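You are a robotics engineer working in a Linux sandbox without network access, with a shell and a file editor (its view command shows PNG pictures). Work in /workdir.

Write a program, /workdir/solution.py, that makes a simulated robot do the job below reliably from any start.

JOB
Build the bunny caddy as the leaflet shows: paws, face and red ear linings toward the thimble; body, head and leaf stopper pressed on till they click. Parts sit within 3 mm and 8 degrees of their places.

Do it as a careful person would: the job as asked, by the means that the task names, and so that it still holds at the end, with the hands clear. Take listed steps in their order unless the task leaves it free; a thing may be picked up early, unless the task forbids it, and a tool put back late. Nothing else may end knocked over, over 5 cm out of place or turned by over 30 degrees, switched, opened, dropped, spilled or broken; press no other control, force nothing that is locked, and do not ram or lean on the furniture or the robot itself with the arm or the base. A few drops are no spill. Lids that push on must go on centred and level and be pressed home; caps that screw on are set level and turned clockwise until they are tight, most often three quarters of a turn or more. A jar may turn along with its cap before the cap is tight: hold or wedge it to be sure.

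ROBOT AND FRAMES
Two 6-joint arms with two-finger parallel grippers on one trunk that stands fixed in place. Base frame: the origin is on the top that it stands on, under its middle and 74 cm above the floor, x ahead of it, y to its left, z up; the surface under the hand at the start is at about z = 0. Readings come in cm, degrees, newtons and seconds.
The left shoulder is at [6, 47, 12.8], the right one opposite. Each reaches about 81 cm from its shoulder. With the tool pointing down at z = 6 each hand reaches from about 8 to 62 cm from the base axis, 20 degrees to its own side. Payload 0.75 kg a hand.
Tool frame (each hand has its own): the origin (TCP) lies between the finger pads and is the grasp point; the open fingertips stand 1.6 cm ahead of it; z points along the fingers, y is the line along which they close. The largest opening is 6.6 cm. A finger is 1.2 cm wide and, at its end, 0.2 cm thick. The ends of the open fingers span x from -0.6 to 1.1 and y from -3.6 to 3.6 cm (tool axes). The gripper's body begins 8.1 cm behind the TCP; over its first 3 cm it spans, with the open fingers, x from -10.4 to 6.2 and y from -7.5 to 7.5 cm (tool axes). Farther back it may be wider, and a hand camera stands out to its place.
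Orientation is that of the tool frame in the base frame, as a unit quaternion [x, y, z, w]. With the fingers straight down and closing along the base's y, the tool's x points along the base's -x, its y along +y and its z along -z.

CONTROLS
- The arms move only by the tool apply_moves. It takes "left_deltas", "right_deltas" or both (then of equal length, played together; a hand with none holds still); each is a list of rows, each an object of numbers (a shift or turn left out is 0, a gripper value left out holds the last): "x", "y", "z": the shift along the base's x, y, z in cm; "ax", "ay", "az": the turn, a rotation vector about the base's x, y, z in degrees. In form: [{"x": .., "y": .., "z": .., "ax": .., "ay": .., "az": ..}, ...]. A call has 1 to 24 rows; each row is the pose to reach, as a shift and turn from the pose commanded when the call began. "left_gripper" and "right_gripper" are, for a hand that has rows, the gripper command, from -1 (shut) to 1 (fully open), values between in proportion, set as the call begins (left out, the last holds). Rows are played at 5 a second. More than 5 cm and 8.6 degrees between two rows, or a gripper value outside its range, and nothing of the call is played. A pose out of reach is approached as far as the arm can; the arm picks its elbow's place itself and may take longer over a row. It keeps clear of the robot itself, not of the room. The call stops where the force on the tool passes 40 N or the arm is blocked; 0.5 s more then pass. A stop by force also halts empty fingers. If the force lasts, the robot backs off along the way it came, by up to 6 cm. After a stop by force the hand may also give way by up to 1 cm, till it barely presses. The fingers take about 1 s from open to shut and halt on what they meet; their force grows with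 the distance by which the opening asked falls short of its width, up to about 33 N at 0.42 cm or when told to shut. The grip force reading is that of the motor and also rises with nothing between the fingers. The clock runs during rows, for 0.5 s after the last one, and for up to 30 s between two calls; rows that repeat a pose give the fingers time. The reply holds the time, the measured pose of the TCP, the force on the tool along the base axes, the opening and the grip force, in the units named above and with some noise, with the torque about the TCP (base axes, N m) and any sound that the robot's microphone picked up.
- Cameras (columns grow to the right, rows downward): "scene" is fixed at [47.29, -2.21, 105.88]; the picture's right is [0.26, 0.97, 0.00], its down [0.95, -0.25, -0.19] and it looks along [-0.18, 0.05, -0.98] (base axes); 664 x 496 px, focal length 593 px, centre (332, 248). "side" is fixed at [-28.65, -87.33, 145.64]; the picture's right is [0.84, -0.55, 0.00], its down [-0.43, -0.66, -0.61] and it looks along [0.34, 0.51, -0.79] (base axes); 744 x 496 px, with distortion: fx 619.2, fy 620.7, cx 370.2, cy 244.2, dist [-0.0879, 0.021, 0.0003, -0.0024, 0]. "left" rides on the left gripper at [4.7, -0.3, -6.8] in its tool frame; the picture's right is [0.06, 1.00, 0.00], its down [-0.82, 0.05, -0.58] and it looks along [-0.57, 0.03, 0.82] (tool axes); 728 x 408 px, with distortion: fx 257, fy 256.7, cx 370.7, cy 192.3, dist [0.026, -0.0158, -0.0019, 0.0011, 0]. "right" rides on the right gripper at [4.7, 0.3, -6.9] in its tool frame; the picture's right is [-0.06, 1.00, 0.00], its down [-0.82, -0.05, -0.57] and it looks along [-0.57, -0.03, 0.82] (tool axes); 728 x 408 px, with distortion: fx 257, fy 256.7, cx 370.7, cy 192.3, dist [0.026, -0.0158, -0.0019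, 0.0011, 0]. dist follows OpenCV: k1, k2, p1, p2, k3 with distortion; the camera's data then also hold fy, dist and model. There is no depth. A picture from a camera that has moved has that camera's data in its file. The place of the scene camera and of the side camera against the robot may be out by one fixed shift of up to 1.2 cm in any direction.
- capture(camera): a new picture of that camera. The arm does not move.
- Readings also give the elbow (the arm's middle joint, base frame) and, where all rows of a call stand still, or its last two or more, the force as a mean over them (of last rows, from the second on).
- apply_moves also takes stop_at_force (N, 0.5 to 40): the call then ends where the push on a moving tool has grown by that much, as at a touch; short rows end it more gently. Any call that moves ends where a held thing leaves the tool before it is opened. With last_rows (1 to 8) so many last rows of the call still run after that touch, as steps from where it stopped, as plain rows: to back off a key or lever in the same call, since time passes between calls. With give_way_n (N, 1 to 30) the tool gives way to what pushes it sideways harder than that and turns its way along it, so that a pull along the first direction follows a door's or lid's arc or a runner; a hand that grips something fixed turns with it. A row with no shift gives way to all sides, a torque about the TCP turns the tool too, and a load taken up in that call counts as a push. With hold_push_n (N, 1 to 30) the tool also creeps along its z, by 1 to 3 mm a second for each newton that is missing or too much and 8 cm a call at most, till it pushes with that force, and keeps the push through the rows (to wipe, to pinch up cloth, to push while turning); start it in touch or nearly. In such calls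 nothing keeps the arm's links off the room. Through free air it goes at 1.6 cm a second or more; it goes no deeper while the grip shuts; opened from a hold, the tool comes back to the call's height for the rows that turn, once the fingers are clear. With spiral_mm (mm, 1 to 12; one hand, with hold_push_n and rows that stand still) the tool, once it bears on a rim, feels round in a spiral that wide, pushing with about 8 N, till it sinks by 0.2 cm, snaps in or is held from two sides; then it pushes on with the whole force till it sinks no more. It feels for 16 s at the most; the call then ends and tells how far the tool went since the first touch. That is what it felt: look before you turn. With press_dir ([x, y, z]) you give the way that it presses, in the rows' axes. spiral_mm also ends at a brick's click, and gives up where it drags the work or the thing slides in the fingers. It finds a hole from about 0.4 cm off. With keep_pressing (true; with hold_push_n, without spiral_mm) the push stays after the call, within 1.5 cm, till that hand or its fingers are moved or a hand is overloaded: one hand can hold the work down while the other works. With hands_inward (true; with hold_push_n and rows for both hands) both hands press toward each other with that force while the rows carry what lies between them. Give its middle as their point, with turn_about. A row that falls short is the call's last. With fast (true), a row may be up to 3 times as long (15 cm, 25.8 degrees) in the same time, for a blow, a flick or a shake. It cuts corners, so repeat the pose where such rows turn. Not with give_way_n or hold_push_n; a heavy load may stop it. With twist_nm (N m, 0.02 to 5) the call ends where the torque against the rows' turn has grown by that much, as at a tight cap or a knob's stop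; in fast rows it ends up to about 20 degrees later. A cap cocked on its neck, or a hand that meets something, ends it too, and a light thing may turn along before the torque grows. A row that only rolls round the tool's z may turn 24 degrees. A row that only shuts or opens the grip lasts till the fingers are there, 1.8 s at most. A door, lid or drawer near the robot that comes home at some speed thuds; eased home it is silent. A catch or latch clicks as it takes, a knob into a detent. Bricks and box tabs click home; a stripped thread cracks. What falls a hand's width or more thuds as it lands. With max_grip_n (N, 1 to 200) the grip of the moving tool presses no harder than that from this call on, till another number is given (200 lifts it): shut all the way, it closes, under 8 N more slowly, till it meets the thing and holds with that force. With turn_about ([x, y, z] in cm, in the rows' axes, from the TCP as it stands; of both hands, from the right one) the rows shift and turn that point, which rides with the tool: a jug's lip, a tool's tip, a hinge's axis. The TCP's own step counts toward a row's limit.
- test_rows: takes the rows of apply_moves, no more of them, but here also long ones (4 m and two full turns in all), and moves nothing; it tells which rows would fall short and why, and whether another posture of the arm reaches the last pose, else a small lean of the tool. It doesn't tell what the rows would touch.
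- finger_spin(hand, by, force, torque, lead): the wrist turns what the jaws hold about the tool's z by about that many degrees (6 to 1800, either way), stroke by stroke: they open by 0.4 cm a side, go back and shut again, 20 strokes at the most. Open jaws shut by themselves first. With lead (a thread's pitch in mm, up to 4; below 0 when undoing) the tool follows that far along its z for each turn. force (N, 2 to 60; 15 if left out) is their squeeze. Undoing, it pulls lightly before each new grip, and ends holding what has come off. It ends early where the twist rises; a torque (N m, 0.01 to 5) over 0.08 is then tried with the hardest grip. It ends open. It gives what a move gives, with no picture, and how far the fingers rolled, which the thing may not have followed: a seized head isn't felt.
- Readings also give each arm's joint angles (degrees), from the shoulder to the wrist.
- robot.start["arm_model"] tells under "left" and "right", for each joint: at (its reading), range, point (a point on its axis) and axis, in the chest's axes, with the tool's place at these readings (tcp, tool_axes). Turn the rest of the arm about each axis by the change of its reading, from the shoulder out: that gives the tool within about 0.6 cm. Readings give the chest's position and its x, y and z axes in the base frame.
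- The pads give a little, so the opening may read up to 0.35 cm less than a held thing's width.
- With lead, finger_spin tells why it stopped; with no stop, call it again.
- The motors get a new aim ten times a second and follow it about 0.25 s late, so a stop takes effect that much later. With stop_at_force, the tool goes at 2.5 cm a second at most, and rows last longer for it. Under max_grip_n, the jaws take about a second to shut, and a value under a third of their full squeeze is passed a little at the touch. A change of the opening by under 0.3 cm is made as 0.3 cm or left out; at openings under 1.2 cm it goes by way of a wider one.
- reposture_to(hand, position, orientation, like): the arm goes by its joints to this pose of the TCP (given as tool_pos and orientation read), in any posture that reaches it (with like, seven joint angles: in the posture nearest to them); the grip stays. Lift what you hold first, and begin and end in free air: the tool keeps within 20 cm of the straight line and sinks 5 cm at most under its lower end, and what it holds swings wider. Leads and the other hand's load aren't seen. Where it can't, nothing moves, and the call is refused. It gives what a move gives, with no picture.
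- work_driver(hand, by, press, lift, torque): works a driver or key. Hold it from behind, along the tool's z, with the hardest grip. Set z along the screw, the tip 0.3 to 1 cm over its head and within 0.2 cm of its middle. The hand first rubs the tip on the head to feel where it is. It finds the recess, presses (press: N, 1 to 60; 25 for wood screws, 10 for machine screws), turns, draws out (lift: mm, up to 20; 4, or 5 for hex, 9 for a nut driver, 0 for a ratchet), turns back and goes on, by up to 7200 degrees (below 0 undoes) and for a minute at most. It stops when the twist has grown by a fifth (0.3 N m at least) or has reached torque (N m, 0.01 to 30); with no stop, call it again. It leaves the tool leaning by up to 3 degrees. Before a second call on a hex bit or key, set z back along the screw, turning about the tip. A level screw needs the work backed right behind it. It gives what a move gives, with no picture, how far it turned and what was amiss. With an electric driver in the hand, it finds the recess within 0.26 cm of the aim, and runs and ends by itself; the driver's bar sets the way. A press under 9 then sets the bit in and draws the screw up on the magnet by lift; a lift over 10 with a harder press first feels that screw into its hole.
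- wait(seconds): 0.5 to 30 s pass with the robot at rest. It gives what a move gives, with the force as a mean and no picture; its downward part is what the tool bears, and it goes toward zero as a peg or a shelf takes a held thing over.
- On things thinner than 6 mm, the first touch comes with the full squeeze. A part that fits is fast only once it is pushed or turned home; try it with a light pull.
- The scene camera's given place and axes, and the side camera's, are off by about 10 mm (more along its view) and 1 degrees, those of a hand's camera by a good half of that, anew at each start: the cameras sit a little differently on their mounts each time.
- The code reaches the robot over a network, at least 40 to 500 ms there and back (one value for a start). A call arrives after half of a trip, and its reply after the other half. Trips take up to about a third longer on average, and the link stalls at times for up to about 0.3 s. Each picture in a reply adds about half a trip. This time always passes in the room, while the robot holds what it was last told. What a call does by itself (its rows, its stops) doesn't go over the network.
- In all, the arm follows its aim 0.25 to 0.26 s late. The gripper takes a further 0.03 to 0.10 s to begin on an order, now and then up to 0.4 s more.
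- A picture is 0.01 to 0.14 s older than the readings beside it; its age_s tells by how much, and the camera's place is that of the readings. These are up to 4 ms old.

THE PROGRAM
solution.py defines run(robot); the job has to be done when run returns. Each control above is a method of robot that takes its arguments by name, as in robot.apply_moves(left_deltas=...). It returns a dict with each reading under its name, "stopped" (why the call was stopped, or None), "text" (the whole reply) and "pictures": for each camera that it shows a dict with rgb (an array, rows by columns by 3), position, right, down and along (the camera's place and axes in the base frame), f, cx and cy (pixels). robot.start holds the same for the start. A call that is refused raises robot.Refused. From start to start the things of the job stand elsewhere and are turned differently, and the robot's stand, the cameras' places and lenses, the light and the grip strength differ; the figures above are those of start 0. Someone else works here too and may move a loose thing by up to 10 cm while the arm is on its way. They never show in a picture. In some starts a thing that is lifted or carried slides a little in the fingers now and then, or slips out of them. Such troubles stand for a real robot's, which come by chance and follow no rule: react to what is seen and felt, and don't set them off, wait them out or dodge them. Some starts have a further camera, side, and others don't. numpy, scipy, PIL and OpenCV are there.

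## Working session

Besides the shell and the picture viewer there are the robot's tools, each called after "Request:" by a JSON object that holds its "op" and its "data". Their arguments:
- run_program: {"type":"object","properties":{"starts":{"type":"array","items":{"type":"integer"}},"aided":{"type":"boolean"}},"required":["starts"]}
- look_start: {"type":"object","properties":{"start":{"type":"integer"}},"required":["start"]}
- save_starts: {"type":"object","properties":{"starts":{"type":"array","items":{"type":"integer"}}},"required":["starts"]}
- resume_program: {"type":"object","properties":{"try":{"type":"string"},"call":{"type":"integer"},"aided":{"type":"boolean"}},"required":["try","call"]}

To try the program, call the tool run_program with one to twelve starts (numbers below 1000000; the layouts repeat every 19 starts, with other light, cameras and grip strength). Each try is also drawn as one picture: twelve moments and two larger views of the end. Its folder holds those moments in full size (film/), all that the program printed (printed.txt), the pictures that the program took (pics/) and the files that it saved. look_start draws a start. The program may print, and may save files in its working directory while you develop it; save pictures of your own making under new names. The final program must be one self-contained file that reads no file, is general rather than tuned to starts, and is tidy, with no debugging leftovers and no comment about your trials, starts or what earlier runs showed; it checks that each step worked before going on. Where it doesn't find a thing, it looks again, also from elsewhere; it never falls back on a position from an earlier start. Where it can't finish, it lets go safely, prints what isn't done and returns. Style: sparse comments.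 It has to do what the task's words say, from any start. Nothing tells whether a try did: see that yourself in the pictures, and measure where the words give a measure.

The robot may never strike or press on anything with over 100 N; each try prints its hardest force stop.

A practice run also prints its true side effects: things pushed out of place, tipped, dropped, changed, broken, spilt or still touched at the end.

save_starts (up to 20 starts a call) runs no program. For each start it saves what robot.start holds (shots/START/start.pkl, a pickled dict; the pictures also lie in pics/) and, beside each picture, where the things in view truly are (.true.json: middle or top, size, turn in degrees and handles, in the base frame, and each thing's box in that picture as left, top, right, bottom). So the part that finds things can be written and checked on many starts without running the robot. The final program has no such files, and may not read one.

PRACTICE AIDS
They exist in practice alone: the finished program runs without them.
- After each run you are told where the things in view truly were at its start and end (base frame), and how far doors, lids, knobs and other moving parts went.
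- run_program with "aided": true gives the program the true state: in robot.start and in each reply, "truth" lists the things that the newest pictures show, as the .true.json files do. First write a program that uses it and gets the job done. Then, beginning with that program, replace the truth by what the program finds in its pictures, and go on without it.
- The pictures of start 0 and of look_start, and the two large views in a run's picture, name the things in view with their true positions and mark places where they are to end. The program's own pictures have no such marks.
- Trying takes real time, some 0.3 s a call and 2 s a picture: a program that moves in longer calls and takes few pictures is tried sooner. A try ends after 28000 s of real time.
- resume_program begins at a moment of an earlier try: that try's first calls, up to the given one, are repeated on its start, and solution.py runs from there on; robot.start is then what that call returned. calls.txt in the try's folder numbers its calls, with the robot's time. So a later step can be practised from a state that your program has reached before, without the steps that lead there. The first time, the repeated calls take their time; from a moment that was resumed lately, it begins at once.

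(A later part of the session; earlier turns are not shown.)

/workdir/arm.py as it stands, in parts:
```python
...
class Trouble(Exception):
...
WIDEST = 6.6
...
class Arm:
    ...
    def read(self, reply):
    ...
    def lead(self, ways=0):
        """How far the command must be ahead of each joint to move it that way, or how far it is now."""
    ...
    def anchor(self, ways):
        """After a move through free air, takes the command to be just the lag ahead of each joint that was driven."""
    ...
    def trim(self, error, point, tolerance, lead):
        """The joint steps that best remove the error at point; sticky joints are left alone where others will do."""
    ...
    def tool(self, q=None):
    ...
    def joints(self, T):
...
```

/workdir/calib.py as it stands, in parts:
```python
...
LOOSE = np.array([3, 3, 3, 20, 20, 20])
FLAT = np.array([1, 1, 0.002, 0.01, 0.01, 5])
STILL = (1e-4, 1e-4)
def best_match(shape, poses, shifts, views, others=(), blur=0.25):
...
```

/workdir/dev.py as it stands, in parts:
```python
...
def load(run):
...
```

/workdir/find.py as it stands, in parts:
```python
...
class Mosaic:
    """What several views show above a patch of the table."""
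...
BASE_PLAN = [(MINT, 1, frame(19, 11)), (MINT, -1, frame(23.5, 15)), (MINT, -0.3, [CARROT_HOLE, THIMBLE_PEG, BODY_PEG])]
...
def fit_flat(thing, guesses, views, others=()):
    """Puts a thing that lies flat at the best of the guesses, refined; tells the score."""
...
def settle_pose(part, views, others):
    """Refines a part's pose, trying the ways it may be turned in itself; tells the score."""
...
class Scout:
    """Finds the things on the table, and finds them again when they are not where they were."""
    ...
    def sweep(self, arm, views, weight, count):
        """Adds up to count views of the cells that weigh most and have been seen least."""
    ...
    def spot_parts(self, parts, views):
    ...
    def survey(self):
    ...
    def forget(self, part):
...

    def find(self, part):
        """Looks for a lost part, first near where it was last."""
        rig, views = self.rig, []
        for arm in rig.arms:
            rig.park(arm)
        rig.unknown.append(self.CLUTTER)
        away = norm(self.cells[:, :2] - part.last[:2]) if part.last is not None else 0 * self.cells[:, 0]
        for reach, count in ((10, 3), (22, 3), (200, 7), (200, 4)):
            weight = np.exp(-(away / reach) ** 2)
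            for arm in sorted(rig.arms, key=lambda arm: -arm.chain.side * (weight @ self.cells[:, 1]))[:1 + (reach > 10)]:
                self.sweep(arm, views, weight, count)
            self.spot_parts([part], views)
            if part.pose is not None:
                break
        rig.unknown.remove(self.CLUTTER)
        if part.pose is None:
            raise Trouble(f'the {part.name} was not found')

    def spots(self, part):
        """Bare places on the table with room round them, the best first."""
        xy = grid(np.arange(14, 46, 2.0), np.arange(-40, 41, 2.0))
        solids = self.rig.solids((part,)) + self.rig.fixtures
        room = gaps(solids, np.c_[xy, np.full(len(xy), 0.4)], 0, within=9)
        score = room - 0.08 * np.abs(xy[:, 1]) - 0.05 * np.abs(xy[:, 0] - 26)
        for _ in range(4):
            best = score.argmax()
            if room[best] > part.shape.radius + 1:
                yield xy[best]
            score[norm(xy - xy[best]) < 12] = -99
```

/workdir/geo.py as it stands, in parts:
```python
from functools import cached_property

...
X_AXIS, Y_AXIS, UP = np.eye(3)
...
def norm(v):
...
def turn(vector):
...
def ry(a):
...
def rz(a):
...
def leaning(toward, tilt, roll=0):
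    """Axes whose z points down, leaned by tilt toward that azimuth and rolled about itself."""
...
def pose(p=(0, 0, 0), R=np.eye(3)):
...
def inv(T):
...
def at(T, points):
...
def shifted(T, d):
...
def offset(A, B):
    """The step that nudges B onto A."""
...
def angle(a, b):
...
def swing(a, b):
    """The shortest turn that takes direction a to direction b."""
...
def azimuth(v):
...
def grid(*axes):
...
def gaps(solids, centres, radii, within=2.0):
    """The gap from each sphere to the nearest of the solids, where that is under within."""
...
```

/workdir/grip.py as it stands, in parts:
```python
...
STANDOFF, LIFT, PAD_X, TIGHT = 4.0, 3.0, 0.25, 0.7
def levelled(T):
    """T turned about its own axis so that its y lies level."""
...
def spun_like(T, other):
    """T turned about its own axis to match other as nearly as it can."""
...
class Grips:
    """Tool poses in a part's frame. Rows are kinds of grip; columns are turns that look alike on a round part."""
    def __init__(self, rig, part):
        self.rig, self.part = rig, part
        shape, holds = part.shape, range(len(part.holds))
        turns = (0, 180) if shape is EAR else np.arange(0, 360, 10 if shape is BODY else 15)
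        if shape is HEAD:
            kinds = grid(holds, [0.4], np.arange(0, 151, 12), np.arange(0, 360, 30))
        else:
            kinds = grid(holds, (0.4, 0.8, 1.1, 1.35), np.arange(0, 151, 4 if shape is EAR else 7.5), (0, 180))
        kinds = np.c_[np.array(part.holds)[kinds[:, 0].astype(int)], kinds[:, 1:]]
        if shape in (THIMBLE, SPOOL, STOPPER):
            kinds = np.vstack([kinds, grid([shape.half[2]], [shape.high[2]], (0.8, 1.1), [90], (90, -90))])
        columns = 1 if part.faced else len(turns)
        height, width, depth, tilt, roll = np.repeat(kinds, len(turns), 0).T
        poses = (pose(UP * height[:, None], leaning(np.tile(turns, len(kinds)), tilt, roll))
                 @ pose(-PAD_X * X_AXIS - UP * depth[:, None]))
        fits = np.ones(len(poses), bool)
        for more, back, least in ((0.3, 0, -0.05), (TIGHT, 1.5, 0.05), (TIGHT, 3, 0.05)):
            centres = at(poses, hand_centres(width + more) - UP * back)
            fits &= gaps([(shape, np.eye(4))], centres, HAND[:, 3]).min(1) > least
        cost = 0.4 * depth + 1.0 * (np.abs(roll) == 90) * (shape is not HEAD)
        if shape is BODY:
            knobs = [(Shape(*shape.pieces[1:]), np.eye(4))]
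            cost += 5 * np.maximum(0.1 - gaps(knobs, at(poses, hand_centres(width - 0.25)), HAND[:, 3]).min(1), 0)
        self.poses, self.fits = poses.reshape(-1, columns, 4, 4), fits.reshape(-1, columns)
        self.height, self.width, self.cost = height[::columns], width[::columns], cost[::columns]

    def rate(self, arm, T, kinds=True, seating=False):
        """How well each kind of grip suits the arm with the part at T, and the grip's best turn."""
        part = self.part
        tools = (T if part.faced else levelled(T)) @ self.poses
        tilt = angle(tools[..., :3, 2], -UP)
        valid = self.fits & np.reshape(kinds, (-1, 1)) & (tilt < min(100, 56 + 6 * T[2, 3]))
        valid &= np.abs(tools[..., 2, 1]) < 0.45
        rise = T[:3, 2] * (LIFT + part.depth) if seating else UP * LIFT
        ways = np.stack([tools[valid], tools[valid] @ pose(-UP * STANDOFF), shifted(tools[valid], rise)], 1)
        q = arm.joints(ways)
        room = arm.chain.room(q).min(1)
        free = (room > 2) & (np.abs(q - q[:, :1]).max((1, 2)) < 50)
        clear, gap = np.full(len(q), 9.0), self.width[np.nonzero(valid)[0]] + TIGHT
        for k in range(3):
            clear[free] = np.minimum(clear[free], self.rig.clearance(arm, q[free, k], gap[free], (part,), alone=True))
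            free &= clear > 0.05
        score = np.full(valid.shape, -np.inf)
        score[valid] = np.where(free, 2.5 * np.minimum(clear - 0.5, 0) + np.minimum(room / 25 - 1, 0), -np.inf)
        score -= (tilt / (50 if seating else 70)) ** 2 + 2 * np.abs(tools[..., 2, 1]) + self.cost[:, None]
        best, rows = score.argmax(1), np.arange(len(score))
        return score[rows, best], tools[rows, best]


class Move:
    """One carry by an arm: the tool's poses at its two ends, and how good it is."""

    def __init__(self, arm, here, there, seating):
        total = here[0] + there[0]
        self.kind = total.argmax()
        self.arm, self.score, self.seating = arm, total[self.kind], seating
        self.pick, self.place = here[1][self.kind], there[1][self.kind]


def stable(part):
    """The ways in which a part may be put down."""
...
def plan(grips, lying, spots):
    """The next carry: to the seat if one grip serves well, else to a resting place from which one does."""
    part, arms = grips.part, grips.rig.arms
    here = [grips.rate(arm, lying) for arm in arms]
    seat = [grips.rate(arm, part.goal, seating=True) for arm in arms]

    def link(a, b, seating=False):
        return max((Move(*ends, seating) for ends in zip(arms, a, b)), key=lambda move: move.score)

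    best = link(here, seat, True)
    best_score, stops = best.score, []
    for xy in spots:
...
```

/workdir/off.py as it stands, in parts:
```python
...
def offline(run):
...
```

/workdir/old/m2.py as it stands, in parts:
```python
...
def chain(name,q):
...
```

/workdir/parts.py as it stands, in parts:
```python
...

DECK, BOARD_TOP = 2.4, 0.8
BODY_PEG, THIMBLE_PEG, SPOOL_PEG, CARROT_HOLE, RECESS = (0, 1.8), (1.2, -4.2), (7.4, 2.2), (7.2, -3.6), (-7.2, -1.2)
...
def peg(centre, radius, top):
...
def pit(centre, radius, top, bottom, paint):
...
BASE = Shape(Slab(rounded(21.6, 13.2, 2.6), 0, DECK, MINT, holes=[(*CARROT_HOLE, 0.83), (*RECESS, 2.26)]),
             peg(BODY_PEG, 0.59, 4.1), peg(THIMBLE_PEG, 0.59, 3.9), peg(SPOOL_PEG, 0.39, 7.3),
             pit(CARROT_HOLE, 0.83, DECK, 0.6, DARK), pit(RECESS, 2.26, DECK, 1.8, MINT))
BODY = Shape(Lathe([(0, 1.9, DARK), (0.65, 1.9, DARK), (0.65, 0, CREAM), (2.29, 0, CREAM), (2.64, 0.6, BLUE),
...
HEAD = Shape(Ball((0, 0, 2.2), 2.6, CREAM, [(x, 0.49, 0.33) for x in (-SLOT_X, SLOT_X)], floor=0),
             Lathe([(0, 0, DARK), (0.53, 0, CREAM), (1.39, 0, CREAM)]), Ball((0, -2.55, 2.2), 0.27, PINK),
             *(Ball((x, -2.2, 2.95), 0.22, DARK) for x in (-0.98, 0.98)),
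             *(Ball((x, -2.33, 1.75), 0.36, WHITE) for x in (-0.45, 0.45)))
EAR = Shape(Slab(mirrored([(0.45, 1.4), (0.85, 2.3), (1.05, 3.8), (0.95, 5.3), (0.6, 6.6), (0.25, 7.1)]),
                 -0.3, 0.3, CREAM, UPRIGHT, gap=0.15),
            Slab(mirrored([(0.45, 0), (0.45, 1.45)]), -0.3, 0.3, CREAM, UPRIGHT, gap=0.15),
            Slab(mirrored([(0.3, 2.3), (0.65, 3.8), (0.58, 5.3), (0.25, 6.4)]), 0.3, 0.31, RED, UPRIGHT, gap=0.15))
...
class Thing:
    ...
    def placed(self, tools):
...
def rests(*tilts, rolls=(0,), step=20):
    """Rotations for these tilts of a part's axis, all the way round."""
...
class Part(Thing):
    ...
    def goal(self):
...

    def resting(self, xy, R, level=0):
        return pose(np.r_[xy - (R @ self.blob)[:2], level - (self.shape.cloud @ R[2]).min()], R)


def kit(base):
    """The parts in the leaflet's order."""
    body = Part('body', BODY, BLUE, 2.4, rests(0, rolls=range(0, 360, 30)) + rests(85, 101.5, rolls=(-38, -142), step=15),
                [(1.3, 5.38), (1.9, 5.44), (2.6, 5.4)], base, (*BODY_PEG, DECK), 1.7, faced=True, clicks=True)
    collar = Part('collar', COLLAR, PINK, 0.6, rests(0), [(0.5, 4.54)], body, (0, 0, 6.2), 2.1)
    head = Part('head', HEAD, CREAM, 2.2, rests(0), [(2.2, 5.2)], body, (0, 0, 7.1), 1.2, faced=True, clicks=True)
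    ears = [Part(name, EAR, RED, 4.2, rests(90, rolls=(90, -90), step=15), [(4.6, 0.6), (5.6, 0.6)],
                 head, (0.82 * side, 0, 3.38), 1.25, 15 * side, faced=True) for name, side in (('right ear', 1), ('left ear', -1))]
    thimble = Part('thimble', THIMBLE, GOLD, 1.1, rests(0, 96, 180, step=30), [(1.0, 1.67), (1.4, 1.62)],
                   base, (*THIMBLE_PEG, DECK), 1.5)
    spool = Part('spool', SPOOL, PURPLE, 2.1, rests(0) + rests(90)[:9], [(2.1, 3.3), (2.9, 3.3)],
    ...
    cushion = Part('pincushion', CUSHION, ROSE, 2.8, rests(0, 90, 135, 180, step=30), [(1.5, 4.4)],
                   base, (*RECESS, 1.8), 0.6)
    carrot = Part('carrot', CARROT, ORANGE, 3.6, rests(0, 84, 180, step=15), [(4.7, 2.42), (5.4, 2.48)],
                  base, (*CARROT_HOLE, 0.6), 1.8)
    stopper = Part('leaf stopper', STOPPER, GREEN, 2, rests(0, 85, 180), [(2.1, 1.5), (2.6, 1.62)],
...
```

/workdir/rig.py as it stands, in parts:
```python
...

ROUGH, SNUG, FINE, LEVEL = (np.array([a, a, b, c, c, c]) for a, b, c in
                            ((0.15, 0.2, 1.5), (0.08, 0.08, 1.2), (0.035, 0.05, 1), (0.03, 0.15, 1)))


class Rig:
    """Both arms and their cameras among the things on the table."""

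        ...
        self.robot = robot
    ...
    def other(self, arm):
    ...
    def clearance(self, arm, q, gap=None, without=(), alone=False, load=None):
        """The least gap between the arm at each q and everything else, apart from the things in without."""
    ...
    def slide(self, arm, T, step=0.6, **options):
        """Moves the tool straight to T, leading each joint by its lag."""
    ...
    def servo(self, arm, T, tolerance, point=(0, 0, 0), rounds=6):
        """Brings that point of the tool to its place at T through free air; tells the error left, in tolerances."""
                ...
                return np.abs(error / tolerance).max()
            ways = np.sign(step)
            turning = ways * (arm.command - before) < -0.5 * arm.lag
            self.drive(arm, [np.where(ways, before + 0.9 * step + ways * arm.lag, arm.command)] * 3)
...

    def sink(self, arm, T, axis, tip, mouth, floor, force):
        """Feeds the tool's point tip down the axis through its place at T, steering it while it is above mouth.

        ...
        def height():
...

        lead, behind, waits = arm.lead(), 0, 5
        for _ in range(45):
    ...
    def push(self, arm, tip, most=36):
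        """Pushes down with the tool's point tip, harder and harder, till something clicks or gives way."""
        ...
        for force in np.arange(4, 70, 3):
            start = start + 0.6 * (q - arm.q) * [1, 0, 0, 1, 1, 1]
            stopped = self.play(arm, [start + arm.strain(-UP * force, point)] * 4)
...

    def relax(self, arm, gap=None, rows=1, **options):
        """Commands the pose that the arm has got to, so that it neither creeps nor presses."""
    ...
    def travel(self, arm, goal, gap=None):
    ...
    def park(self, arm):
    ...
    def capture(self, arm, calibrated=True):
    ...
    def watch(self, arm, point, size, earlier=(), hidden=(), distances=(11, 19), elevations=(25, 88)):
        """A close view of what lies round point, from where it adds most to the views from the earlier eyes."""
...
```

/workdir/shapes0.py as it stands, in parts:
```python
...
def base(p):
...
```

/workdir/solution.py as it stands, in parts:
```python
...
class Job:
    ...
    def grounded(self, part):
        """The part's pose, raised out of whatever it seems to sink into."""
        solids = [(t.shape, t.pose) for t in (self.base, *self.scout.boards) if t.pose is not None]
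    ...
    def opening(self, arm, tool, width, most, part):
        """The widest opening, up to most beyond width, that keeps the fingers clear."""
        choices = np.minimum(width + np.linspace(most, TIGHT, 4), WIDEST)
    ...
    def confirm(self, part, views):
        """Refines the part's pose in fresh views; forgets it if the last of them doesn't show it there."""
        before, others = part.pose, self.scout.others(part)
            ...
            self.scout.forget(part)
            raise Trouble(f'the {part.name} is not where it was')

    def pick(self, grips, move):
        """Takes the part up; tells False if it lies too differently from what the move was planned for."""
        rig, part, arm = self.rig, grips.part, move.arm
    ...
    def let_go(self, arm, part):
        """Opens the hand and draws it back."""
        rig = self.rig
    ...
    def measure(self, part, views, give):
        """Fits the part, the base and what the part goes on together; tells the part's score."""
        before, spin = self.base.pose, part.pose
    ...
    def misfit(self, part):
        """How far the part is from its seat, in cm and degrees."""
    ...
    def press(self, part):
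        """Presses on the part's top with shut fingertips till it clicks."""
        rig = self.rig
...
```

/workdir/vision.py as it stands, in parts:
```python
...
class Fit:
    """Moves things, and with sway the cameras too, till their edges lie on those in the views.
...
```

```bash
cd /workdir && export OMP_NUM_THREADS=1 && cat > t16.py <<'E'
from off import *
job,d=offline('016_start1'); C=d['calls']; arm=job.rig.arms[1]; ch=arm.chain
prev=None
for c in C:
    if c['k']!='apply_moves': continue
    r=c['r']; arm.read(r); J=np.array(r['right_joint angles'])[[0,1,3,4,5,6]]*ch.signs
    if 496<=c['n']<=503 or 640<=c['n']<=647:
        row=c['a']['right_deltas'][-1]
        print(c['n'],'row',np.array([row[k] for k in('x','y','z','ax','ay','az')]),'dT',offset(ch.tool(arm.q),prev[0]),'dJ',J-prev[1],'q-J',arm.q-J)
    prev=(ch.tool(arm.q),J)
print(C[200]['r']['right_orientation'],C[200]['r']['right_tool_pos'],C[200]['r']['right_joint angles'])
# idle arm: noise of readings while the other moves
D=[]
for a,b in zip(C,C[1:]):
    if a['k']==b['k']=='apply_moves':
        for n in('left','right'):
            if n+'_deltas' not in b['a'] and n+'_deltas' not in a['a']:
                T=[pose(x['r'][n+'_tool_pos'],Rotation.from_quat(x['r'][n+'_orientation']).as_matrix()) for x in(a,b)]; D.append(offset(T[1],T[0]))
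print('idle',np.std(D,0)/2**.5,len(D))
D=[]
for a,b in zip(C,C[1:]):
    if a['k']==b['k']=='apply_moves':
        for n in('left','right'):
            if n+'_deltas' in b['a'] and n+'_gripper' in b['a'] and len(b['a'][n+'_deltas'])==3 and abs(b['a'][n+'_deltas'][-1]['z'])<.1:
                T=[pose(x['r'][n+'_tool_pos'],Rotation.from_quat(x['r'][n+'_orientation']).as_matrix()) for x in(a,b)]; print(offset(T[1],T[0]))
E
python t16.py
```

```text
496 row [ 0.1  -0.08 -0.03 -0.2  -0.33  0.18] dT [ 0.06 -0.12 -0.22 -0.18 -0.18  0.11] dJ [ 0.   0.   0.4 -0.3 -0.4 -0.1] q-J [-0.    0.   -0.01 -0.02  0.07  0.04]
497 row [-0.1   0.13  0.04  0.36  0.29 -0.06] dT [ 0.   -0.01  0.02  0.   -0.   -0.  ] dJ [0.  0.  0.  0.  0.1 0. ] q-J [-0.01 -0.03 -0.   -0.02 -0.    0.04]
498 row [-0.03  0.09  0.02  0.26  0.1   0.  ] dT [-0.14  0.11  0.06  0.39  0.34  0.11] dJ [ 0.   0.   0.   0.5  0.  -0.2] q-J [ 0.   -0.08  0.05  0.02 -0.07 -0.04]
499 row [ 0.17 -0.08 -0.04 -0.23 -0.49 -0.04] dT [ 0.15 -0.07  0.02 -0.22 -0.3   0.14] dJ [ 0.  -0.1 -0.1 -0.4  0.   0. ] q-J [-0.05  0.07 -0.04  0.02  0.09 -0.08]
500 row [-0.11  0.08  0.03  0.23  0.34 -0.13] dT [ 0.05  0.1  -0.    0.38 -0.25 -0.2 ] dJ [ 0.   0.   0.   0.1 -0.4  0. ] q-J [-0.03 -0.03  0.15 -0.04 -0.08  0.  ]
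501 row [-0.11 -0.07 -0.24  0.01  0.16  0.09] dT [-0.09  0.07  0.02  0.12  0.32  0.02] dJ [ 0.   0.   0.1  0.4  0.  -0.2] q-J [-0.03  0.04 -0.05 -0.09  0.05  0.11]
502 row [-0.01 -0.01 -0.24  0.15 -0.09 -0.1 ] dT [-0.01 -0.06 -0.17  0.05 -0.12 -0.27] dJ [-0.1  0.   0.4  0.  -0.4  0.1] q-J [ 0.08 -0.08  0.06 -0.14 -0.11  0.17]
503 row [-0.01 -0.01 -0.24  0.17 -0.11  0.02] dT [-0.01 -0.06 -0.22  0.2  -0.07 -0.13] dJ [ 0.  -0.1  0.6  0.  -0.7  0. ] q-J [ 0.03 -0.09  0.11 -0.02 -0.14  0.04]
640 row [ 0.07 -0.03 -0.21  0.28  0.2   0.34] dT [ 0.1   0.01 -0.25  0.34  0.36  0.43] dJ [-0.5  0.   0.5 -0.1 -1.2  0.1] q-J [ 0.    0.02 -0.01 -0.19 -0.11  0.13]
641 row [-0.07 -0.04 -0.08 -0.17  0.27  0.02] dT [-0.01 -0.16 -0.13 -0.06 -0.02 -0.14] dJ [ 0.   0.   0.3 -0.3 -0.1  0.4] q-J [ 0.04 -0.05  0.07 -0.25 -0.02  0.25]
642 row [-0.    0.12  0.07  0.39 -0.07  0.12] dT [-0.01 -0.01 -0.01 -0.05  0.14 -0.02] dJ [0. 0. 0. 0. 0. 0.] q-J [ 0.   -0.06  0.03  0.06 -0.02  0.  ]
643 row [-0.02  0.11  0.05  0.31 -0.02  0.17] dT [ 0.01  0.22  0.11  0.61 -0.32  0.09] dJ [ 0.   0.   0.  -0.8 -0.4  0.8] q-J [ 0.11  0.06 -0.03 -0.25  0.1   0.33]
644 row [-0.07 -0.12 -0.17 -0.1   0.39 -0.25] dT [-0.1  -0.1  -0.1  -0.13  0.49 -0.12] dJ [ 0.   0.   0.1  0.6 -0.1 -0.2] q-J [ 0.09 -0.03 -0.04 -0.03  0.17  0.08]
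645 row [ 0.09  0.01  0.05 -0.09 -0.57  0.3 ] dT [ 0.11  0.02 -0.    0.21 -0.51  0.3 ] dJ [ 0.  -0.1  0.3 -1.2 -0.1  0.7] q-J [ 0.02  0.07 -0.05 -0.06 -0.08  0.16]
646 row [-0.07 -0.06 -0.21  0.06  0.    0.35] dT [-0.02 -0.09 -0.11  0.14 -0.06  0.03] dJ [ 0.   0.   0.3 -0.5 -0.2  0.7] q-J [ 0.04  0.01  0.06 -0.2  -0.14  0.19]
647 row [ 0.01 -0.03 -0.23  0.26  0.37  0.31] dT [-0.15  0.11 -0.2   0.02  0.54  0.77] dJ [-0.2  0.   0.3  0.5 -1.2 -0.8] q-J [ 0.07  0.08 -0.1  -0.1   0.08  0.17]
[0.351, 0.929, 0.053, -0.107] [28.21, -5.18, 9.51] [56.5, 23.4, 0.0, 84.1, 14.2, 69.7, 93.3]
idle [0.01 0.01 0.01 0.02 0.03 0.03] 284
[-0.01  0.    0.03 -0.09 -0.07  0.01]
[0.01 0.   0.02 0.   0.   0.  ]
[ 0.   -0.02  0.   -0.1  -0.04 -0.03]
[ 0.   -0.07 -0.1  -0.04 -0.13  0.14]
[ 0.03  0.01  0.04 -0.01 -0.11  0.01]
[ 0.02  0.08 -0.21 -0.01 -0.11  0.23]
[-0.01  0.    0.02  0.    0.    0.  ]
```

```bash
cd /workdir && python - <<'E'
import json,glob
for n in range(19):
    T={}
    for f in glob.glob(f'shots/{n}/pics/*.true.json'):
        d=json.load(open(f))
        for t in (d if isinstance(d,list) else d.get('things',d)): T[(t['name'],tuple(t['centre']))]=t
    T=list(T.values()); b=[t for t in T if t['name']=='bunny parts board']; q=[t for t in T if 'quilt' in t['name']]
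    print(n,b and b[0]['yaw'],[(t['yaw'],t['tilt']) for t in T if 'ear' in t['name']],q and q[0]['centre'],set(t['name'] for t in T if not any(w in t['name'] for w in('bunny','caddy','ear','spool','thimble','carrot','leaf','pincushion','quilt'))) or '')
E
```

```text
0 -86.0 [(-86.0, 0), (-86.0, 0)] [] 
1 -85.0 [(-85.0, 0), (-85.0, 0)] [] 
2 -89.0 [(-89.0, 0), (-89.0, 0)] [34.1, -53.2, 1.9] 
3 -103.0 [(-103.0, 0), (-103.0, 0)] [34.1, -53.2, 1.9] 
4 -83.0 [(-83.0, 0), (-83.0, 0)] [] 
5 -96.0 [(-96.0, 0), (-96.0, 0)] [] 
6 -92.0 [(-92.0, 0), (-92.0, 0)] [] 
7 -80.0 [(-80.0, 0), (-80.0, 0)] [] 
8 -90.0 [(-90.0, 0), (-90.0, 0)] [] 
9 -88.0 [(-88.0, 0), (-88.0, 0)] [] 
10 -88.0 [(-88.0, 0), (-88.0, 0)] [] 
11 -88.0 [(-88.0, 0), (-88.0, 0)] [] 
12 -98.0 [(-98.0, 0), (-98.0, 0)] [] 
13 -108.0 [(-108.0, 0), (-108.0, 0)] [] 
14 -92.0 [(-92.0, 0), (-92.0, 0)] [] 
15 -90.0 [(-90.0, 0), (-90.0, 0)] [34.1, -48.2, 1.9] 
16 -85.0 [(-85.0, 0), (-85.0, 0)] [] 
17 -86.0 [(-86.0, 0), (-86.0, 0)] [] 
18 -74.0 [(-74.0, 0), (-74.0, 0)] [] 
```

```bash
cd /workdir && cp job.py old/job_v1.py && python - <<'E'
s=open('parts.py').read()
s=s.replace("DECK, BOARD_TOP = 2.4, 0.8","DECK, BOARD_TOP = 2.3, 0.8")
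s=s.replace("peg(BODY_PEG, 0.59, 4.1), peg(THIMBLE_PEG, 0.59, 3.9), peg(SPOOL_PEG, 0.39, 7.3),\n             pit(CARROT_HOLE, 0.83, DECK, 0.6, DARK), pit(RECESS, 2.26, DECK, 1.8, MINT))",
 "peg(BODY_PEG, 0.59, 4), peg(THIMBLE_PEG, 0.59, 3.8), peg(SPOOL_PEG, 0.39, 7.25),\n             pit(CARROT_HOLE, 0.83, DECK, 0.7, DARK), pit(RECESS, 2.26, DECK, 1.65, MINT))")
s=s.replace("base, (*RECESS, 1.8), 0.6)","base, (*RECESS, 1.65), 0.65)").replace("base, (*CARROT_HOLE, 0.6), 1.8)","base, (*CARROT_HOLE, 0.7), 1.6)")
s=s.replace('''    def resting(self''','''    def misfit(self):
        """How it sits against its seat: cm aside, cm high, degrees of tilt and of turn."""
        T = inv(self.goal) @ self.pose
        return np.array([norm(T[:2, 3]), T[2, 3], angle(T[:3, 2], UP), abs(azimuth(T[:3, 0])) * self.faced])

    def engaged(self):
        aside, high, tilt, _ = self.misfit()
        return aside < 0.6 and high < self.depth and tilt < 25

    def in_place(self):
        loose = self.clicks and not self.clicked
        return (self.misfit() < [0.35, 0.7 if loose else 0.3, 9.5 if self.shape is EAR else 7, 4 if loose else 8]).all()

    def resting(self''')
open('parts.py','w').write(s)

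s=open('rig.py').read()
s=s.replace("""ROUGH, SNUG, FINE, LEVEL = (np.array([a, a, b, c, c, c]) for a, b, c in
                            ((0.15, 0.2, 1.5), (0.08, 0.08, 1.2), (0.035, 0.15, 1)))""","")
a=s.index("ROUGH, SNUG"); b=s.index("class Rig")
s=s[:a]+'''# What a move puts up with: cm aside, cm in height, degrees.
ROUGH, SNUG, STRAIGHT, FINE = (np.repeat(row, (2, 1, 3)) for row in
                               ((0.15, 0.2, 1.5), (0.08, 0.08, 1.2), (0.08, 0.05, 0.5), (0.04, 0.06, 1)))


'''+s[b:]
a=s.index("        lead, behind, waits = arm.lead(), 0, 5"); b=s.index("            ways = np.sign(step)\n            lead, earlier")
s=s[:a]+'''        lead, behind, waits = arm.lead(), 0, 3
        for _ in range(45):
            here, before = arm.tool(), height()
            free = before > mouth + 0.3
            if before < floor or behind > (1.3 if free else force / 10):
                break
            aside = (at(T, tip) + before * axis - at(here, tip)) * (before > mouth and (free or not behind))
            feed = 0.5 if before > mouth + 0.9 or floor + 1 < before < mouth - 0.4 else 0.25
            if waits and before < mouth + 0.5 and norm(aside) > 0.07:
                feed, waits = 0, waits - 1
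            error = np.r_[0.75 * aside - feed * axis, offset(T, here)[3:] * (not behind)]
            step = arm.trim(error, at(here, tip), FINE if abs(before - mouth - 0.15) < 0.45 else STRAIGHT, lead)
'''+s[b:]
s=s.replace("start = start + 0.6 * (q - arm.q) * [1, 0, 0, 1, 1, 1]","start = start + 0.7 * (q - arm.q) * [1, 0, 1, 1, 1, 1]")
s=s.replace('''    def relax(self''','''    def clicked(self):
        return any('snap' in sound or 'click' in sound for sound in self.heard)

    def relax(self''')
open('rig.py','w').write(s)

s=open('grip.py').read()
a=s.index("    def rate("); b=s.index("class Move")
s=s[:a]+'''    def held(self):
        """The one grip that the part is held with now."""
        hold, columns = copy(self), self.poses.shape[1]
        hold.poses = (pose(R=rz(np.arange(columns) * 360 / columns)) @ inv(self.part.pose))[None]
        hold.fits, hold.cost, hold.width = np.ones((1, columns), bool), np.zeros(1), np.array([self.part.holder.gap])
        hold.margin = -0.2
        return hold

    def rate(self, arm, T, seating=False):
        """How well each kind of grip suits the arm with the part at T, and the tool's pose in its best turn."""
        part = self.part
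        tools = (T if part.faced else levelled(T)) @ self.poses
        tilt = angle(tools[..., :3, 2], -UP)
        valid = self.fits & (tilt < min(100, 56 + 6 * T[2, 3])) & (np.abs(tools[..., 2, 1]) < 0.45)
        rise = T[:3, 2] * (LIFT + part.depth) if seating else UP * LIFT
        ways = np.stack([tools[valid], tools[valid] @ pose(-UP * STANDOFF), shifted(tools[valid], rise)], 1)
        q = arm.joints(ways)
        room = arm.chain.room(q).min(1)
        free = (room > 2 + 5 * self.margin) & (np.abs(q - q[:, :1]).max((1, 2)) < 50)
        clear, gap = np.full(len(q), 9.0), self.width[np.nonzero(valid)[0]] + TIGHT
        for k in range(3):
            clear[free] = np.minimum(clear[free], self.rig.clearance(arm, q[free, k], gap[free], (part,), alone=True))
            free &= clear > self.margin
        score = np.full(valid.shape, -np.inf)
        score[valid] = np.where(free, 2.5 * np.minimum(clear - 0.5, 0) + np.minimum(room / 25 - 1, 0), -np.inf)
        score -= (tilt / (50 if seating else 70)) ** 2 + 2 * np.abs(tools[..., 2, 1]) + self.cost[:, None]
        best, rows = score.argmax(1), np.arange(len(score))
        return score[rows, best], tools[rows, best]


'''+s[b:]
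s=s.replace("        self.rig, self.part = rig, part\n        shape, holds","        self.rig, self.part, self.margin = rig, part, 0.05\n        shape, holds")
s=s.replace("here = [grips.rate(arm, lying) for arm in arms]","here = [grips.rate(arm, lying, part.engaged()) for arm in arms]")
open('grip.py','w').write(s)
s=open('geo.py').read()
s=s.replace("from functools import","from copy import copy\nfrom functools import")
open('geo.py','w').write(s)

s=open('find.py').read()
a=s.index("    def find(self, part):"); b=s.index("    def spots(")
s=s[:a]+'''    def look_round(self, last):
        """Takes more and more views, in widening circles round last."""
        rig, views = self.rig, []
        away = norm(self.cells[:, :2] - last[:2])
        for reach, count in ((10, 3), (22, 3), (200, 7), (200, 4)):
            weight = np.exp(-(away / reach) ** 2)
            arms = [arm for arm in rig.arms if arm.load is None]
            for arm in rig.arms:
                rig.park(arm)
            known, rig.unknown = rig.unknown, rig.unknown + [self.CLUTTER]
            try:
                for arm in sorted(arms, key=lambda arm: -arm.chain.side * (weight @ self.cells[:, 1]))[:1 + (reach > 10)]:
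                    self.sweep(arm, views, weight, count)
            finally:
                rig.unknown = known
            yield views

    def find(self, part):
        for views in self.look_round(self.base.pose[:3, 3] if part.last is None else part.last):
            self.spot_parts([part], views)
            if part.pose is not None:
                return
        raise Trouble(f'the {part.name} was not found')

    def find_base(self):
        last = self.base.pose
        for views in self.look_round(last[:3, 3]):
            found = Mosaic(views).plan(BASE_PLAN, np.arange(0, 180, 4), DECK)[:1]
            if fit_flat(self.base, [T @ pose(R=rz(a)) for T in found for a in (0, 180)], views) > 0.4:
                return
            self.base.pose = last
        raise Trouble('the caddy base was not found')

'''+s[b:]
open('find.py','w').write(s)
E
cat > job.py <<'E'
from grip import *


# ---------------------------------------------------------------- the job

IN_HAND = np.array([0.5, 0.5, 0.5, 8, 8, 8])
SEEN = 0.3


class Job:
    def __init__(self, robot):
        self.rig = Rig(robot)
        self.scout = Scout(self.rig)
        self.base, self.parts = self.scout.base, self.scout.parts
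        self.done = []
        self.mishaps = (Trouble, robot.Refused, np.linalg.LinAlgError)

    # Looking

    def confirm(self, part, views):
        """Refines the part's pose in fresh views; forgets it if the last of them doesn't show it there."""
        before, others = part.pose, self.scout.others(part)
        settle_pose(part, views, others)
        T = part.pose if part.faced else spun_like(part.pose, before)
        score = Fit({part: LOOSE / 100}, views[-1:], others, (3, 2)).score[part]
        part.pose = T
        if score < 0.15:
            part.pose = before
            self.scout.forget(part)
            raise Trouble(f'the {part.name} is not where it was')

    def follow_base(self, before, apart=()):
        for part in self.done:
            if part not in apart:
                part.pose = self.base.pose @ inv(before) @ part.pose

    def measure(self, part, views):
        """Fits the part, the base and what the part goes on together; tells the part's score."""
        give = {part: IN_HAND, self.base: FLAT * [0.5, 0.5, 1, 1, 1, 0.5]}
        if part.on is not self.base:
            give[part.on] = np.array([0.3, 0.3, 0.05, 1.5, 1.5, 3])
        before = {thing: thing.pose for thing in give}
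        fit = Fit(give, views, self.scout.others(*give), (10, 7, 5, 3, 2, 2), (0.08, 0.25))
        if fit.score[self.base] < 0.25 and fit.count[self.base] > 40:
            for thing in give:
                thing.pose = before[thing]
            self.scout.find_base()
            self.follow_base(before[self.base])
            return None
        self.follow_base(before[self.base], give)
        if fit.score[part] < SEEN:
            part.pose = before[part]
        elif not part.faced:
            part.pose = spun_like(part.pose, before[part])
        return fit.score[part]

    def side_views(self, arm, part, point):
        views = []
        for _ in range(2):
            view = self.rig.watch(arm, point, min(part.shape.half[0], 1.5), [view.eye for view in views], (part, part.on),
                                  (11, 20), (12, 55))
            views += [view] * (view is not None)
        return views

    def regard(self, part, views):
        """Finds how the part sits in the fingers; with several views, also after it slid far. Tells if it is seen."""
        held, tool, others = part.pose, part.holder.tool(), self.scout.others(part)

        def refined(T):
            part.pose = T
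            return Fit({part: IN_HAND}, views, others, (10, 7, 5, 3, 2), STILL).score[part], part.pose

        found = [(SEEN, held), refined(held)]
        if len(views) > 1:
            steps = np.arange(-1.8, 1.9, 0.3)
            poses = tool @ pose(PAD_X * X_AXIS + 0.5 * UP, ry(np.arange(-54, 55, 9))) @ shifted(held, -PAD_X * X_AXIS - 0.5 * UP)
            solids = [(thing.shape, thing.pose) for thing in others]
            shifts = grid(steps, [0], steps) @ tool[:3, :3].T
            found.append(refined(inv(tool) @ best_match(part.shape, poses, shifts, views, solids)))
        score, T = max(found, key=lambda pair: pair[0])
        part.pose = T if part.faced else spun_like(T, held)
        return score > SEEN

    def check_grip(self, part):
        rig, arm = self.rig, part.holder
        rig.relax(arm)
        own = rig.capture(arm)
        if not self.regard(part, [own]):
            point = at(part.placed(rig.tools()), part.shape.middle)
            self.regard(part, self.side_views(rig.other(arm), part, point) + [own])
            rig.park(rig.other(arm))

    def inspect(self, part, views):
        """Measures how the part sits; takes a closer look before it finds fault."""
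        rig, before = self.rig, inv(self.base.pose) @ part.pose
        if (self.measure(part, views) or 0) > SEEN and part.in_place():
            return
        views = []
        for arm in rig.arms:
            part.pose = self.base.pose @ before
            rig.park(rig.other(arm))
            views += self.side_views(arm, part, at(part.pose, part.shape.middle))
        if (self.measure(part, views) or 0) < SEEN:
            self.scout.forget(part)

    # Handling

    def grounded(self, part):
        """The part's pose, raised out of whatever it seems to sink into."""
        if part.engaged() or part.shape is EAR:
            return part.pose
        solids = [(t.shape, t.pose) for t in (self.base, *self.scout.boards) if t.pose is not None]
        points = at(part.pose, part.shape.cloud)
        return shifted(part.pose, UP * np.clip(-min(points[:, 2].min(), gaps(solids, points, 0).min()), 0, 0.4))

    def opening(self, arm, tool, width, most, part):
        """The widest opening, up to most beyond width, that keeps the fingers clear."""
        choices = np.minimum(width + np.linspace(most, TIGHT, 4), WIDEST)
        clear = self.rig.clearance(arm, np.tile(arm.joints(tool), (4, 1)), choices, (part,), alone=True)
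        return choices[(clear >= min(0.4, clear[-1] - 0.05)).argmax()]

    def pick(self, grips, move):
        """Takes the part up; tells False if it lies too differently from what the move was planned for."""
        rig, part, arm = self.rig, grips.part, move.arm
        rig.park(rig.other(arm))
        grip, width = inv(self.grounded(part)) @ move.pick, grips.width[move.kind]
        ready = move.pick @ pose(-UP * STANDOFF)
        view = rig.watch(arm, at(part.pose, part.shape.middle), part.shape.half.min(), [at(ready, arm.mount[:3, 3])], (part,))
        rig.travel(arm, arm.joints(ready), self.opening(arm, move.pick, width, 1.9, part))
        rig.relax(arm)
        self.confirm(part, [view] * (view is not None) + [rig.capture(arm)])
        tool = self.grounded(part) @ grip
        change = offset(tool, move.pick)
        if norm(change[:3]) > 0.7 or norm(change[3:]) > 8:
            return False
        for back, tolerance in ((2.6, ROUGH), (0.6, SNUG), (0, SNUG)):
            rig.servo(arm, tool @ pose(-UP * back), tolerance, rounds=3)
        rig.relax(arm, 0, rows=4)
        if not width - 0.6 < arm.gap < width + 0.35:
            self.let_go(arm, part)
            return False
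        rise = part.goal[:3, 2] * (part.depth + 1.5) if part.engaged() else UP * LIFT
        move.rests = [part.pose] * (not part.engaged())
        move.rests[:0] = [move.place @ inv(grip)] * (not move.seating)
        held, contact = inv(arm.tool()) @ part.pose, UP * grips.height[move.kind]
        R = held[:3, :3]
        if part.shape is not HEAD:
            R = swing(R @ grip[:3, 1], Y_AXIS) @ R
        part.pose, part.holder, arm.load = pose(at(held, contact) * [1, 0, 1] - R @ contact, R), arm, part
        arm.anchor(rig.slide(arm, shifted(arm.tool(), rise)))
        return True

    def let_go(self, arm, part):
        """Opens the hand and draws it back."""
        rig = self.rig
        part.pose, part.holder, arm.load = part.placed(rig.tools()), None, None
        rig.relax(arm, rows=2)
        rig.relax(arm, self.opening(arm, arm.tool(), arm.gap + 0.2, 1.4, part), rows=3)
        arm.anchor(rig.slide(arm, arm.tool() @ pose(-UP * STANDOFF)))

    @staticmethod
    def over(part, goal, like, rise=0):
        """The tool pose, near like, that holds the part at goal moved by rise."""
        return shifted(goal if part.faced else spun_like(goal, like @ part.pose), rise) @ inv(part.pose)

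    def put_down(self, grips, choices):
        """Sets the held part down at the first of these poses that the grip allows, else on bare table."""
        rig, part, hold = self.rig, grips.part, grips.held()
        arm = part.holder
        as_held = [rz(a) @ part.placed(rig.tools())[:3, :3] for a in range(0, 360, 45)]
        anywhere = (part.resting(xy, R) for turns in (stable(part), as_held) for xy in self.scout.spots(part) for R in turns)
        for rest in chain(choices, anywhere):
            (score,), (like,) = hold.rate(arm, rest)
            if score > -np.inf:
                break
        else:
            raise Trouble(f'there is no place to put the {part.name} down')
        rig.park(rig.other(arm))
        rig.travel(arm, arm.joints(self.over(part, rest, like, UP * LIFT)))
        self.check_grip(part)
        rig.servo(arm, self.over(part, rest, like, UP * 1.9), ROUGH, rounds=1)
        rig.sink(arm, self.over(part, rest, like), UP, np.zeros(3), 0.2, -0.35, 4)
        self.let_go(arm, part)

    def insert(self, grips, like):
        """Sets the held part on its seat; tells whether it went in."""
        rig, part = self.rig, grips.part
        arm, near = part.holder, False

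        def above(height):
            return self.over(part, part.goal, like, part.goal[:3, 2] * height)

        for _ in range(6):
            if not near:
                rig.park(rig.other(arm))
                rig.travel(arm, arm.joints(above(part.depth + LIFT)))
                self.check_grip(part)
            if rig.clearance(arm, arm.joints(above(0)), without=(part,), alone=True) < -0.15:
                (score,), (like,) = grips.held().rate(arm, part.goal, seating=True)
                if score == -np.inf:
                    return False
                near = False
                continue
            rig.servo(arm, above(part.depth + 1.1), ROUGH, rounds=2)
            rig.relax(arm)
            views = self.side_views(rig.other(arm), part, at(part.goal, UP * (part.depth + 1))) + [rig.capture(arm)]
            aimed, score = above(0), self.measure(part, views)
            near = score is not None
            if near and score < SEEN and not self.regard(part, views):
                return False
            change = offset(above(0), aimed)
            if not near or score < SEEN or norm(change[:3]) > 0.9 or norm(change[3:]) > 7:
                continue
            rig.heard.clear()
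            if rig.sink(arm, above(0), part.goal[:3, 2], part.pose[:3, 3], part.depth, -0.35, 6) < 0.65 * part.depth:
                part.clicked = rig.clicked()
                self.let_go(arm, part)
                part.pose = part.goal @ pose(R=rz(azimuth((inv(part.goal) @ part.pose)[:3, 0])))
                self.inspect(part, [rig.capture(arm) for arm in rig.arms])
                return True
        return False

    def press(self, part):
        """Presses on the part's top with shut fingertips till it clicks."""
        rig = self.rig
        toward, tilt, roll = grid(np.arange(0, 360, 15), np.arange(0, 51, 5), (0, 180)).T
        tip = np.c_[PAD_X + 0.4 * np.cos(np.radians(roll)) * np.minimum(tilt / 10, 1), 0 * tilt, 1.6 + 0 * tilt]
        tools = pose(at(part.pose, UP * part.shape.high[2]), leaning(toward, tilt, roll)) @ pose(-tip)
        scores = []
        for arm in rig.arms:
            q = arm.joints(np.stack([shifted(tools, UP * h) for h in (-0.5, LIFT)]))
            clear = rig.clearance(arm, q[0], 0, (part,), alone=True)
            scores.append(np.minimum(arm.chain.room(q).min(0), 20) - tilt / 2 + 15 * np.minimum(clear, 0.8) - 99 * (clear < 0.2))
        side, best = np.unravel_index(np.argmax(scores + rig.random.uniform(0, 1, np.shape(scores))), np.shape(scores))
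        arm, tool = rig.arms[side], tools[best]
        rig.park(rig.other(arm))
        rig.travel(arm, arm.joints(shifted(tool, UP * LIFT)), 0)
        rig.servo(arm, shifted(tool, UP * 1.1), ROUGH, tip[best], 2)
        rig.heard.clear()
        rig.sink(arm, tool, UP, tip[best], 0.15, -0.7, 3)
        if not rig.clicked():
            rig.push(arm, tip[best])
        part.clicked = rig.clicked()
        rig.relax(arm)
        arm.anchor(rig.slide(arm, shifted(tool, UP * LIFT)))
        rig.relax(arm, WIDEST, rows=2)
        self.inspect(part, [rig.capture(arm) for arm in rig.arms])

    # The steps

    def advance(self, grips):
        """Does the next thing that the part needs; tells whether it needs nothing more."""
        part = grips.part
        if part.holder:
            self.put_down(grips, [])
        elif part.pose is None:
            self.scout.find(part)
        elif not part.in_place():
            if part.clicked and part.engaged():
                raise Trouble(f'the {part.name} has clicked but sits awry')
            move = plan(grips, self.grounded(part), self.scout.spots(part))
            if self.pick(grips, move) and not (move.seating and self.insert(grips, move.place)):
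                self.put_down(grips, move.rests)
        elif part.clicks and not part.clicked:
            self.press(part)
        else:
            return True
        return False

    def recover(self):
        """Takes stock after a mishap: the arms stop pressing, and what has left a hand counts as lost."""
        for arm in self.rig.arms:
            self.rig.relax(arm, rows=5)
            if arm.load and arm.gap < 0.25:
                self.scout.forget(arm.load)
            if arm.load is None and arm.gap < 0.25:
                self.rig.relax(arm, 3, rows=3)

    def mount(self, part):
        grips, reason = Grips(self.rig, part), 'it would not go home'
        for _ in range(18):
            try:
                if self.advance(grips):
                    return self.done.append(part)
            except self.mishaps as mishap:
                reason = mishap
                self.recover()
        raise Trouble(f'gave up on the {part.name}: {reason}')

    def review(self):
        """Looks the whole caddy over and takes back what no longer sits in its place."""
        rig, views = self.rig, []
        for arm in rig.arms:
            rig.park(rig.other(arm))
            for _ in range(2):
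                view = rig.watch(arm, at(self.base.pose, UP * 8), 7, [view.eye for view in views], self.parts, (22, 30), (25, 65))
                views += [view] * (view is not None)
        for part in self.parts:
            self.inspect(part, views)
            if part.pose is None or not part.in_place():
                self.done.remove(part)

    def build(self):
        self.scout.survey()
        for _ in range(3):
            for part in self.parts:
                if part not in self.done:
                    self.mount(part)
            self.review()
            if len(self.done) == len(self.parts):
                return

    def withdraw(self):
        for arm in self.rig.arms:
            for _ in range(3):
                try:
                    self.recover()
                    if arm.load:
                        self.put_down(Grips(self.rig, arm.load), [])
                    self.rig.park(arm)
                    break
                except self.mishaps as mishap:
                    print('While withdrawing:', mishap)
E
cat > main.py <<'E'
from job import *


def run(robot):
    job = Job(robot)
    try:
        job.build()
    except job.mishaps as mishap:
        print('Stopped:', mishap)
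    job.withdraw()
    missing = [part.name for part in job.parts if part not in job.done]
    print('Not done: ' + ', '.join(missing) if missing else 'The caddy is built.')
E
sed -i 's/^from functools import cached_property/from functools import cached_property\nfrom itertools import chain/' geo.py
grep -n "chain" geo.py vision.py find.py grip.py | grep -v "arm.chain" | head
```

```text
geo.py:3:from itertools import chain
```

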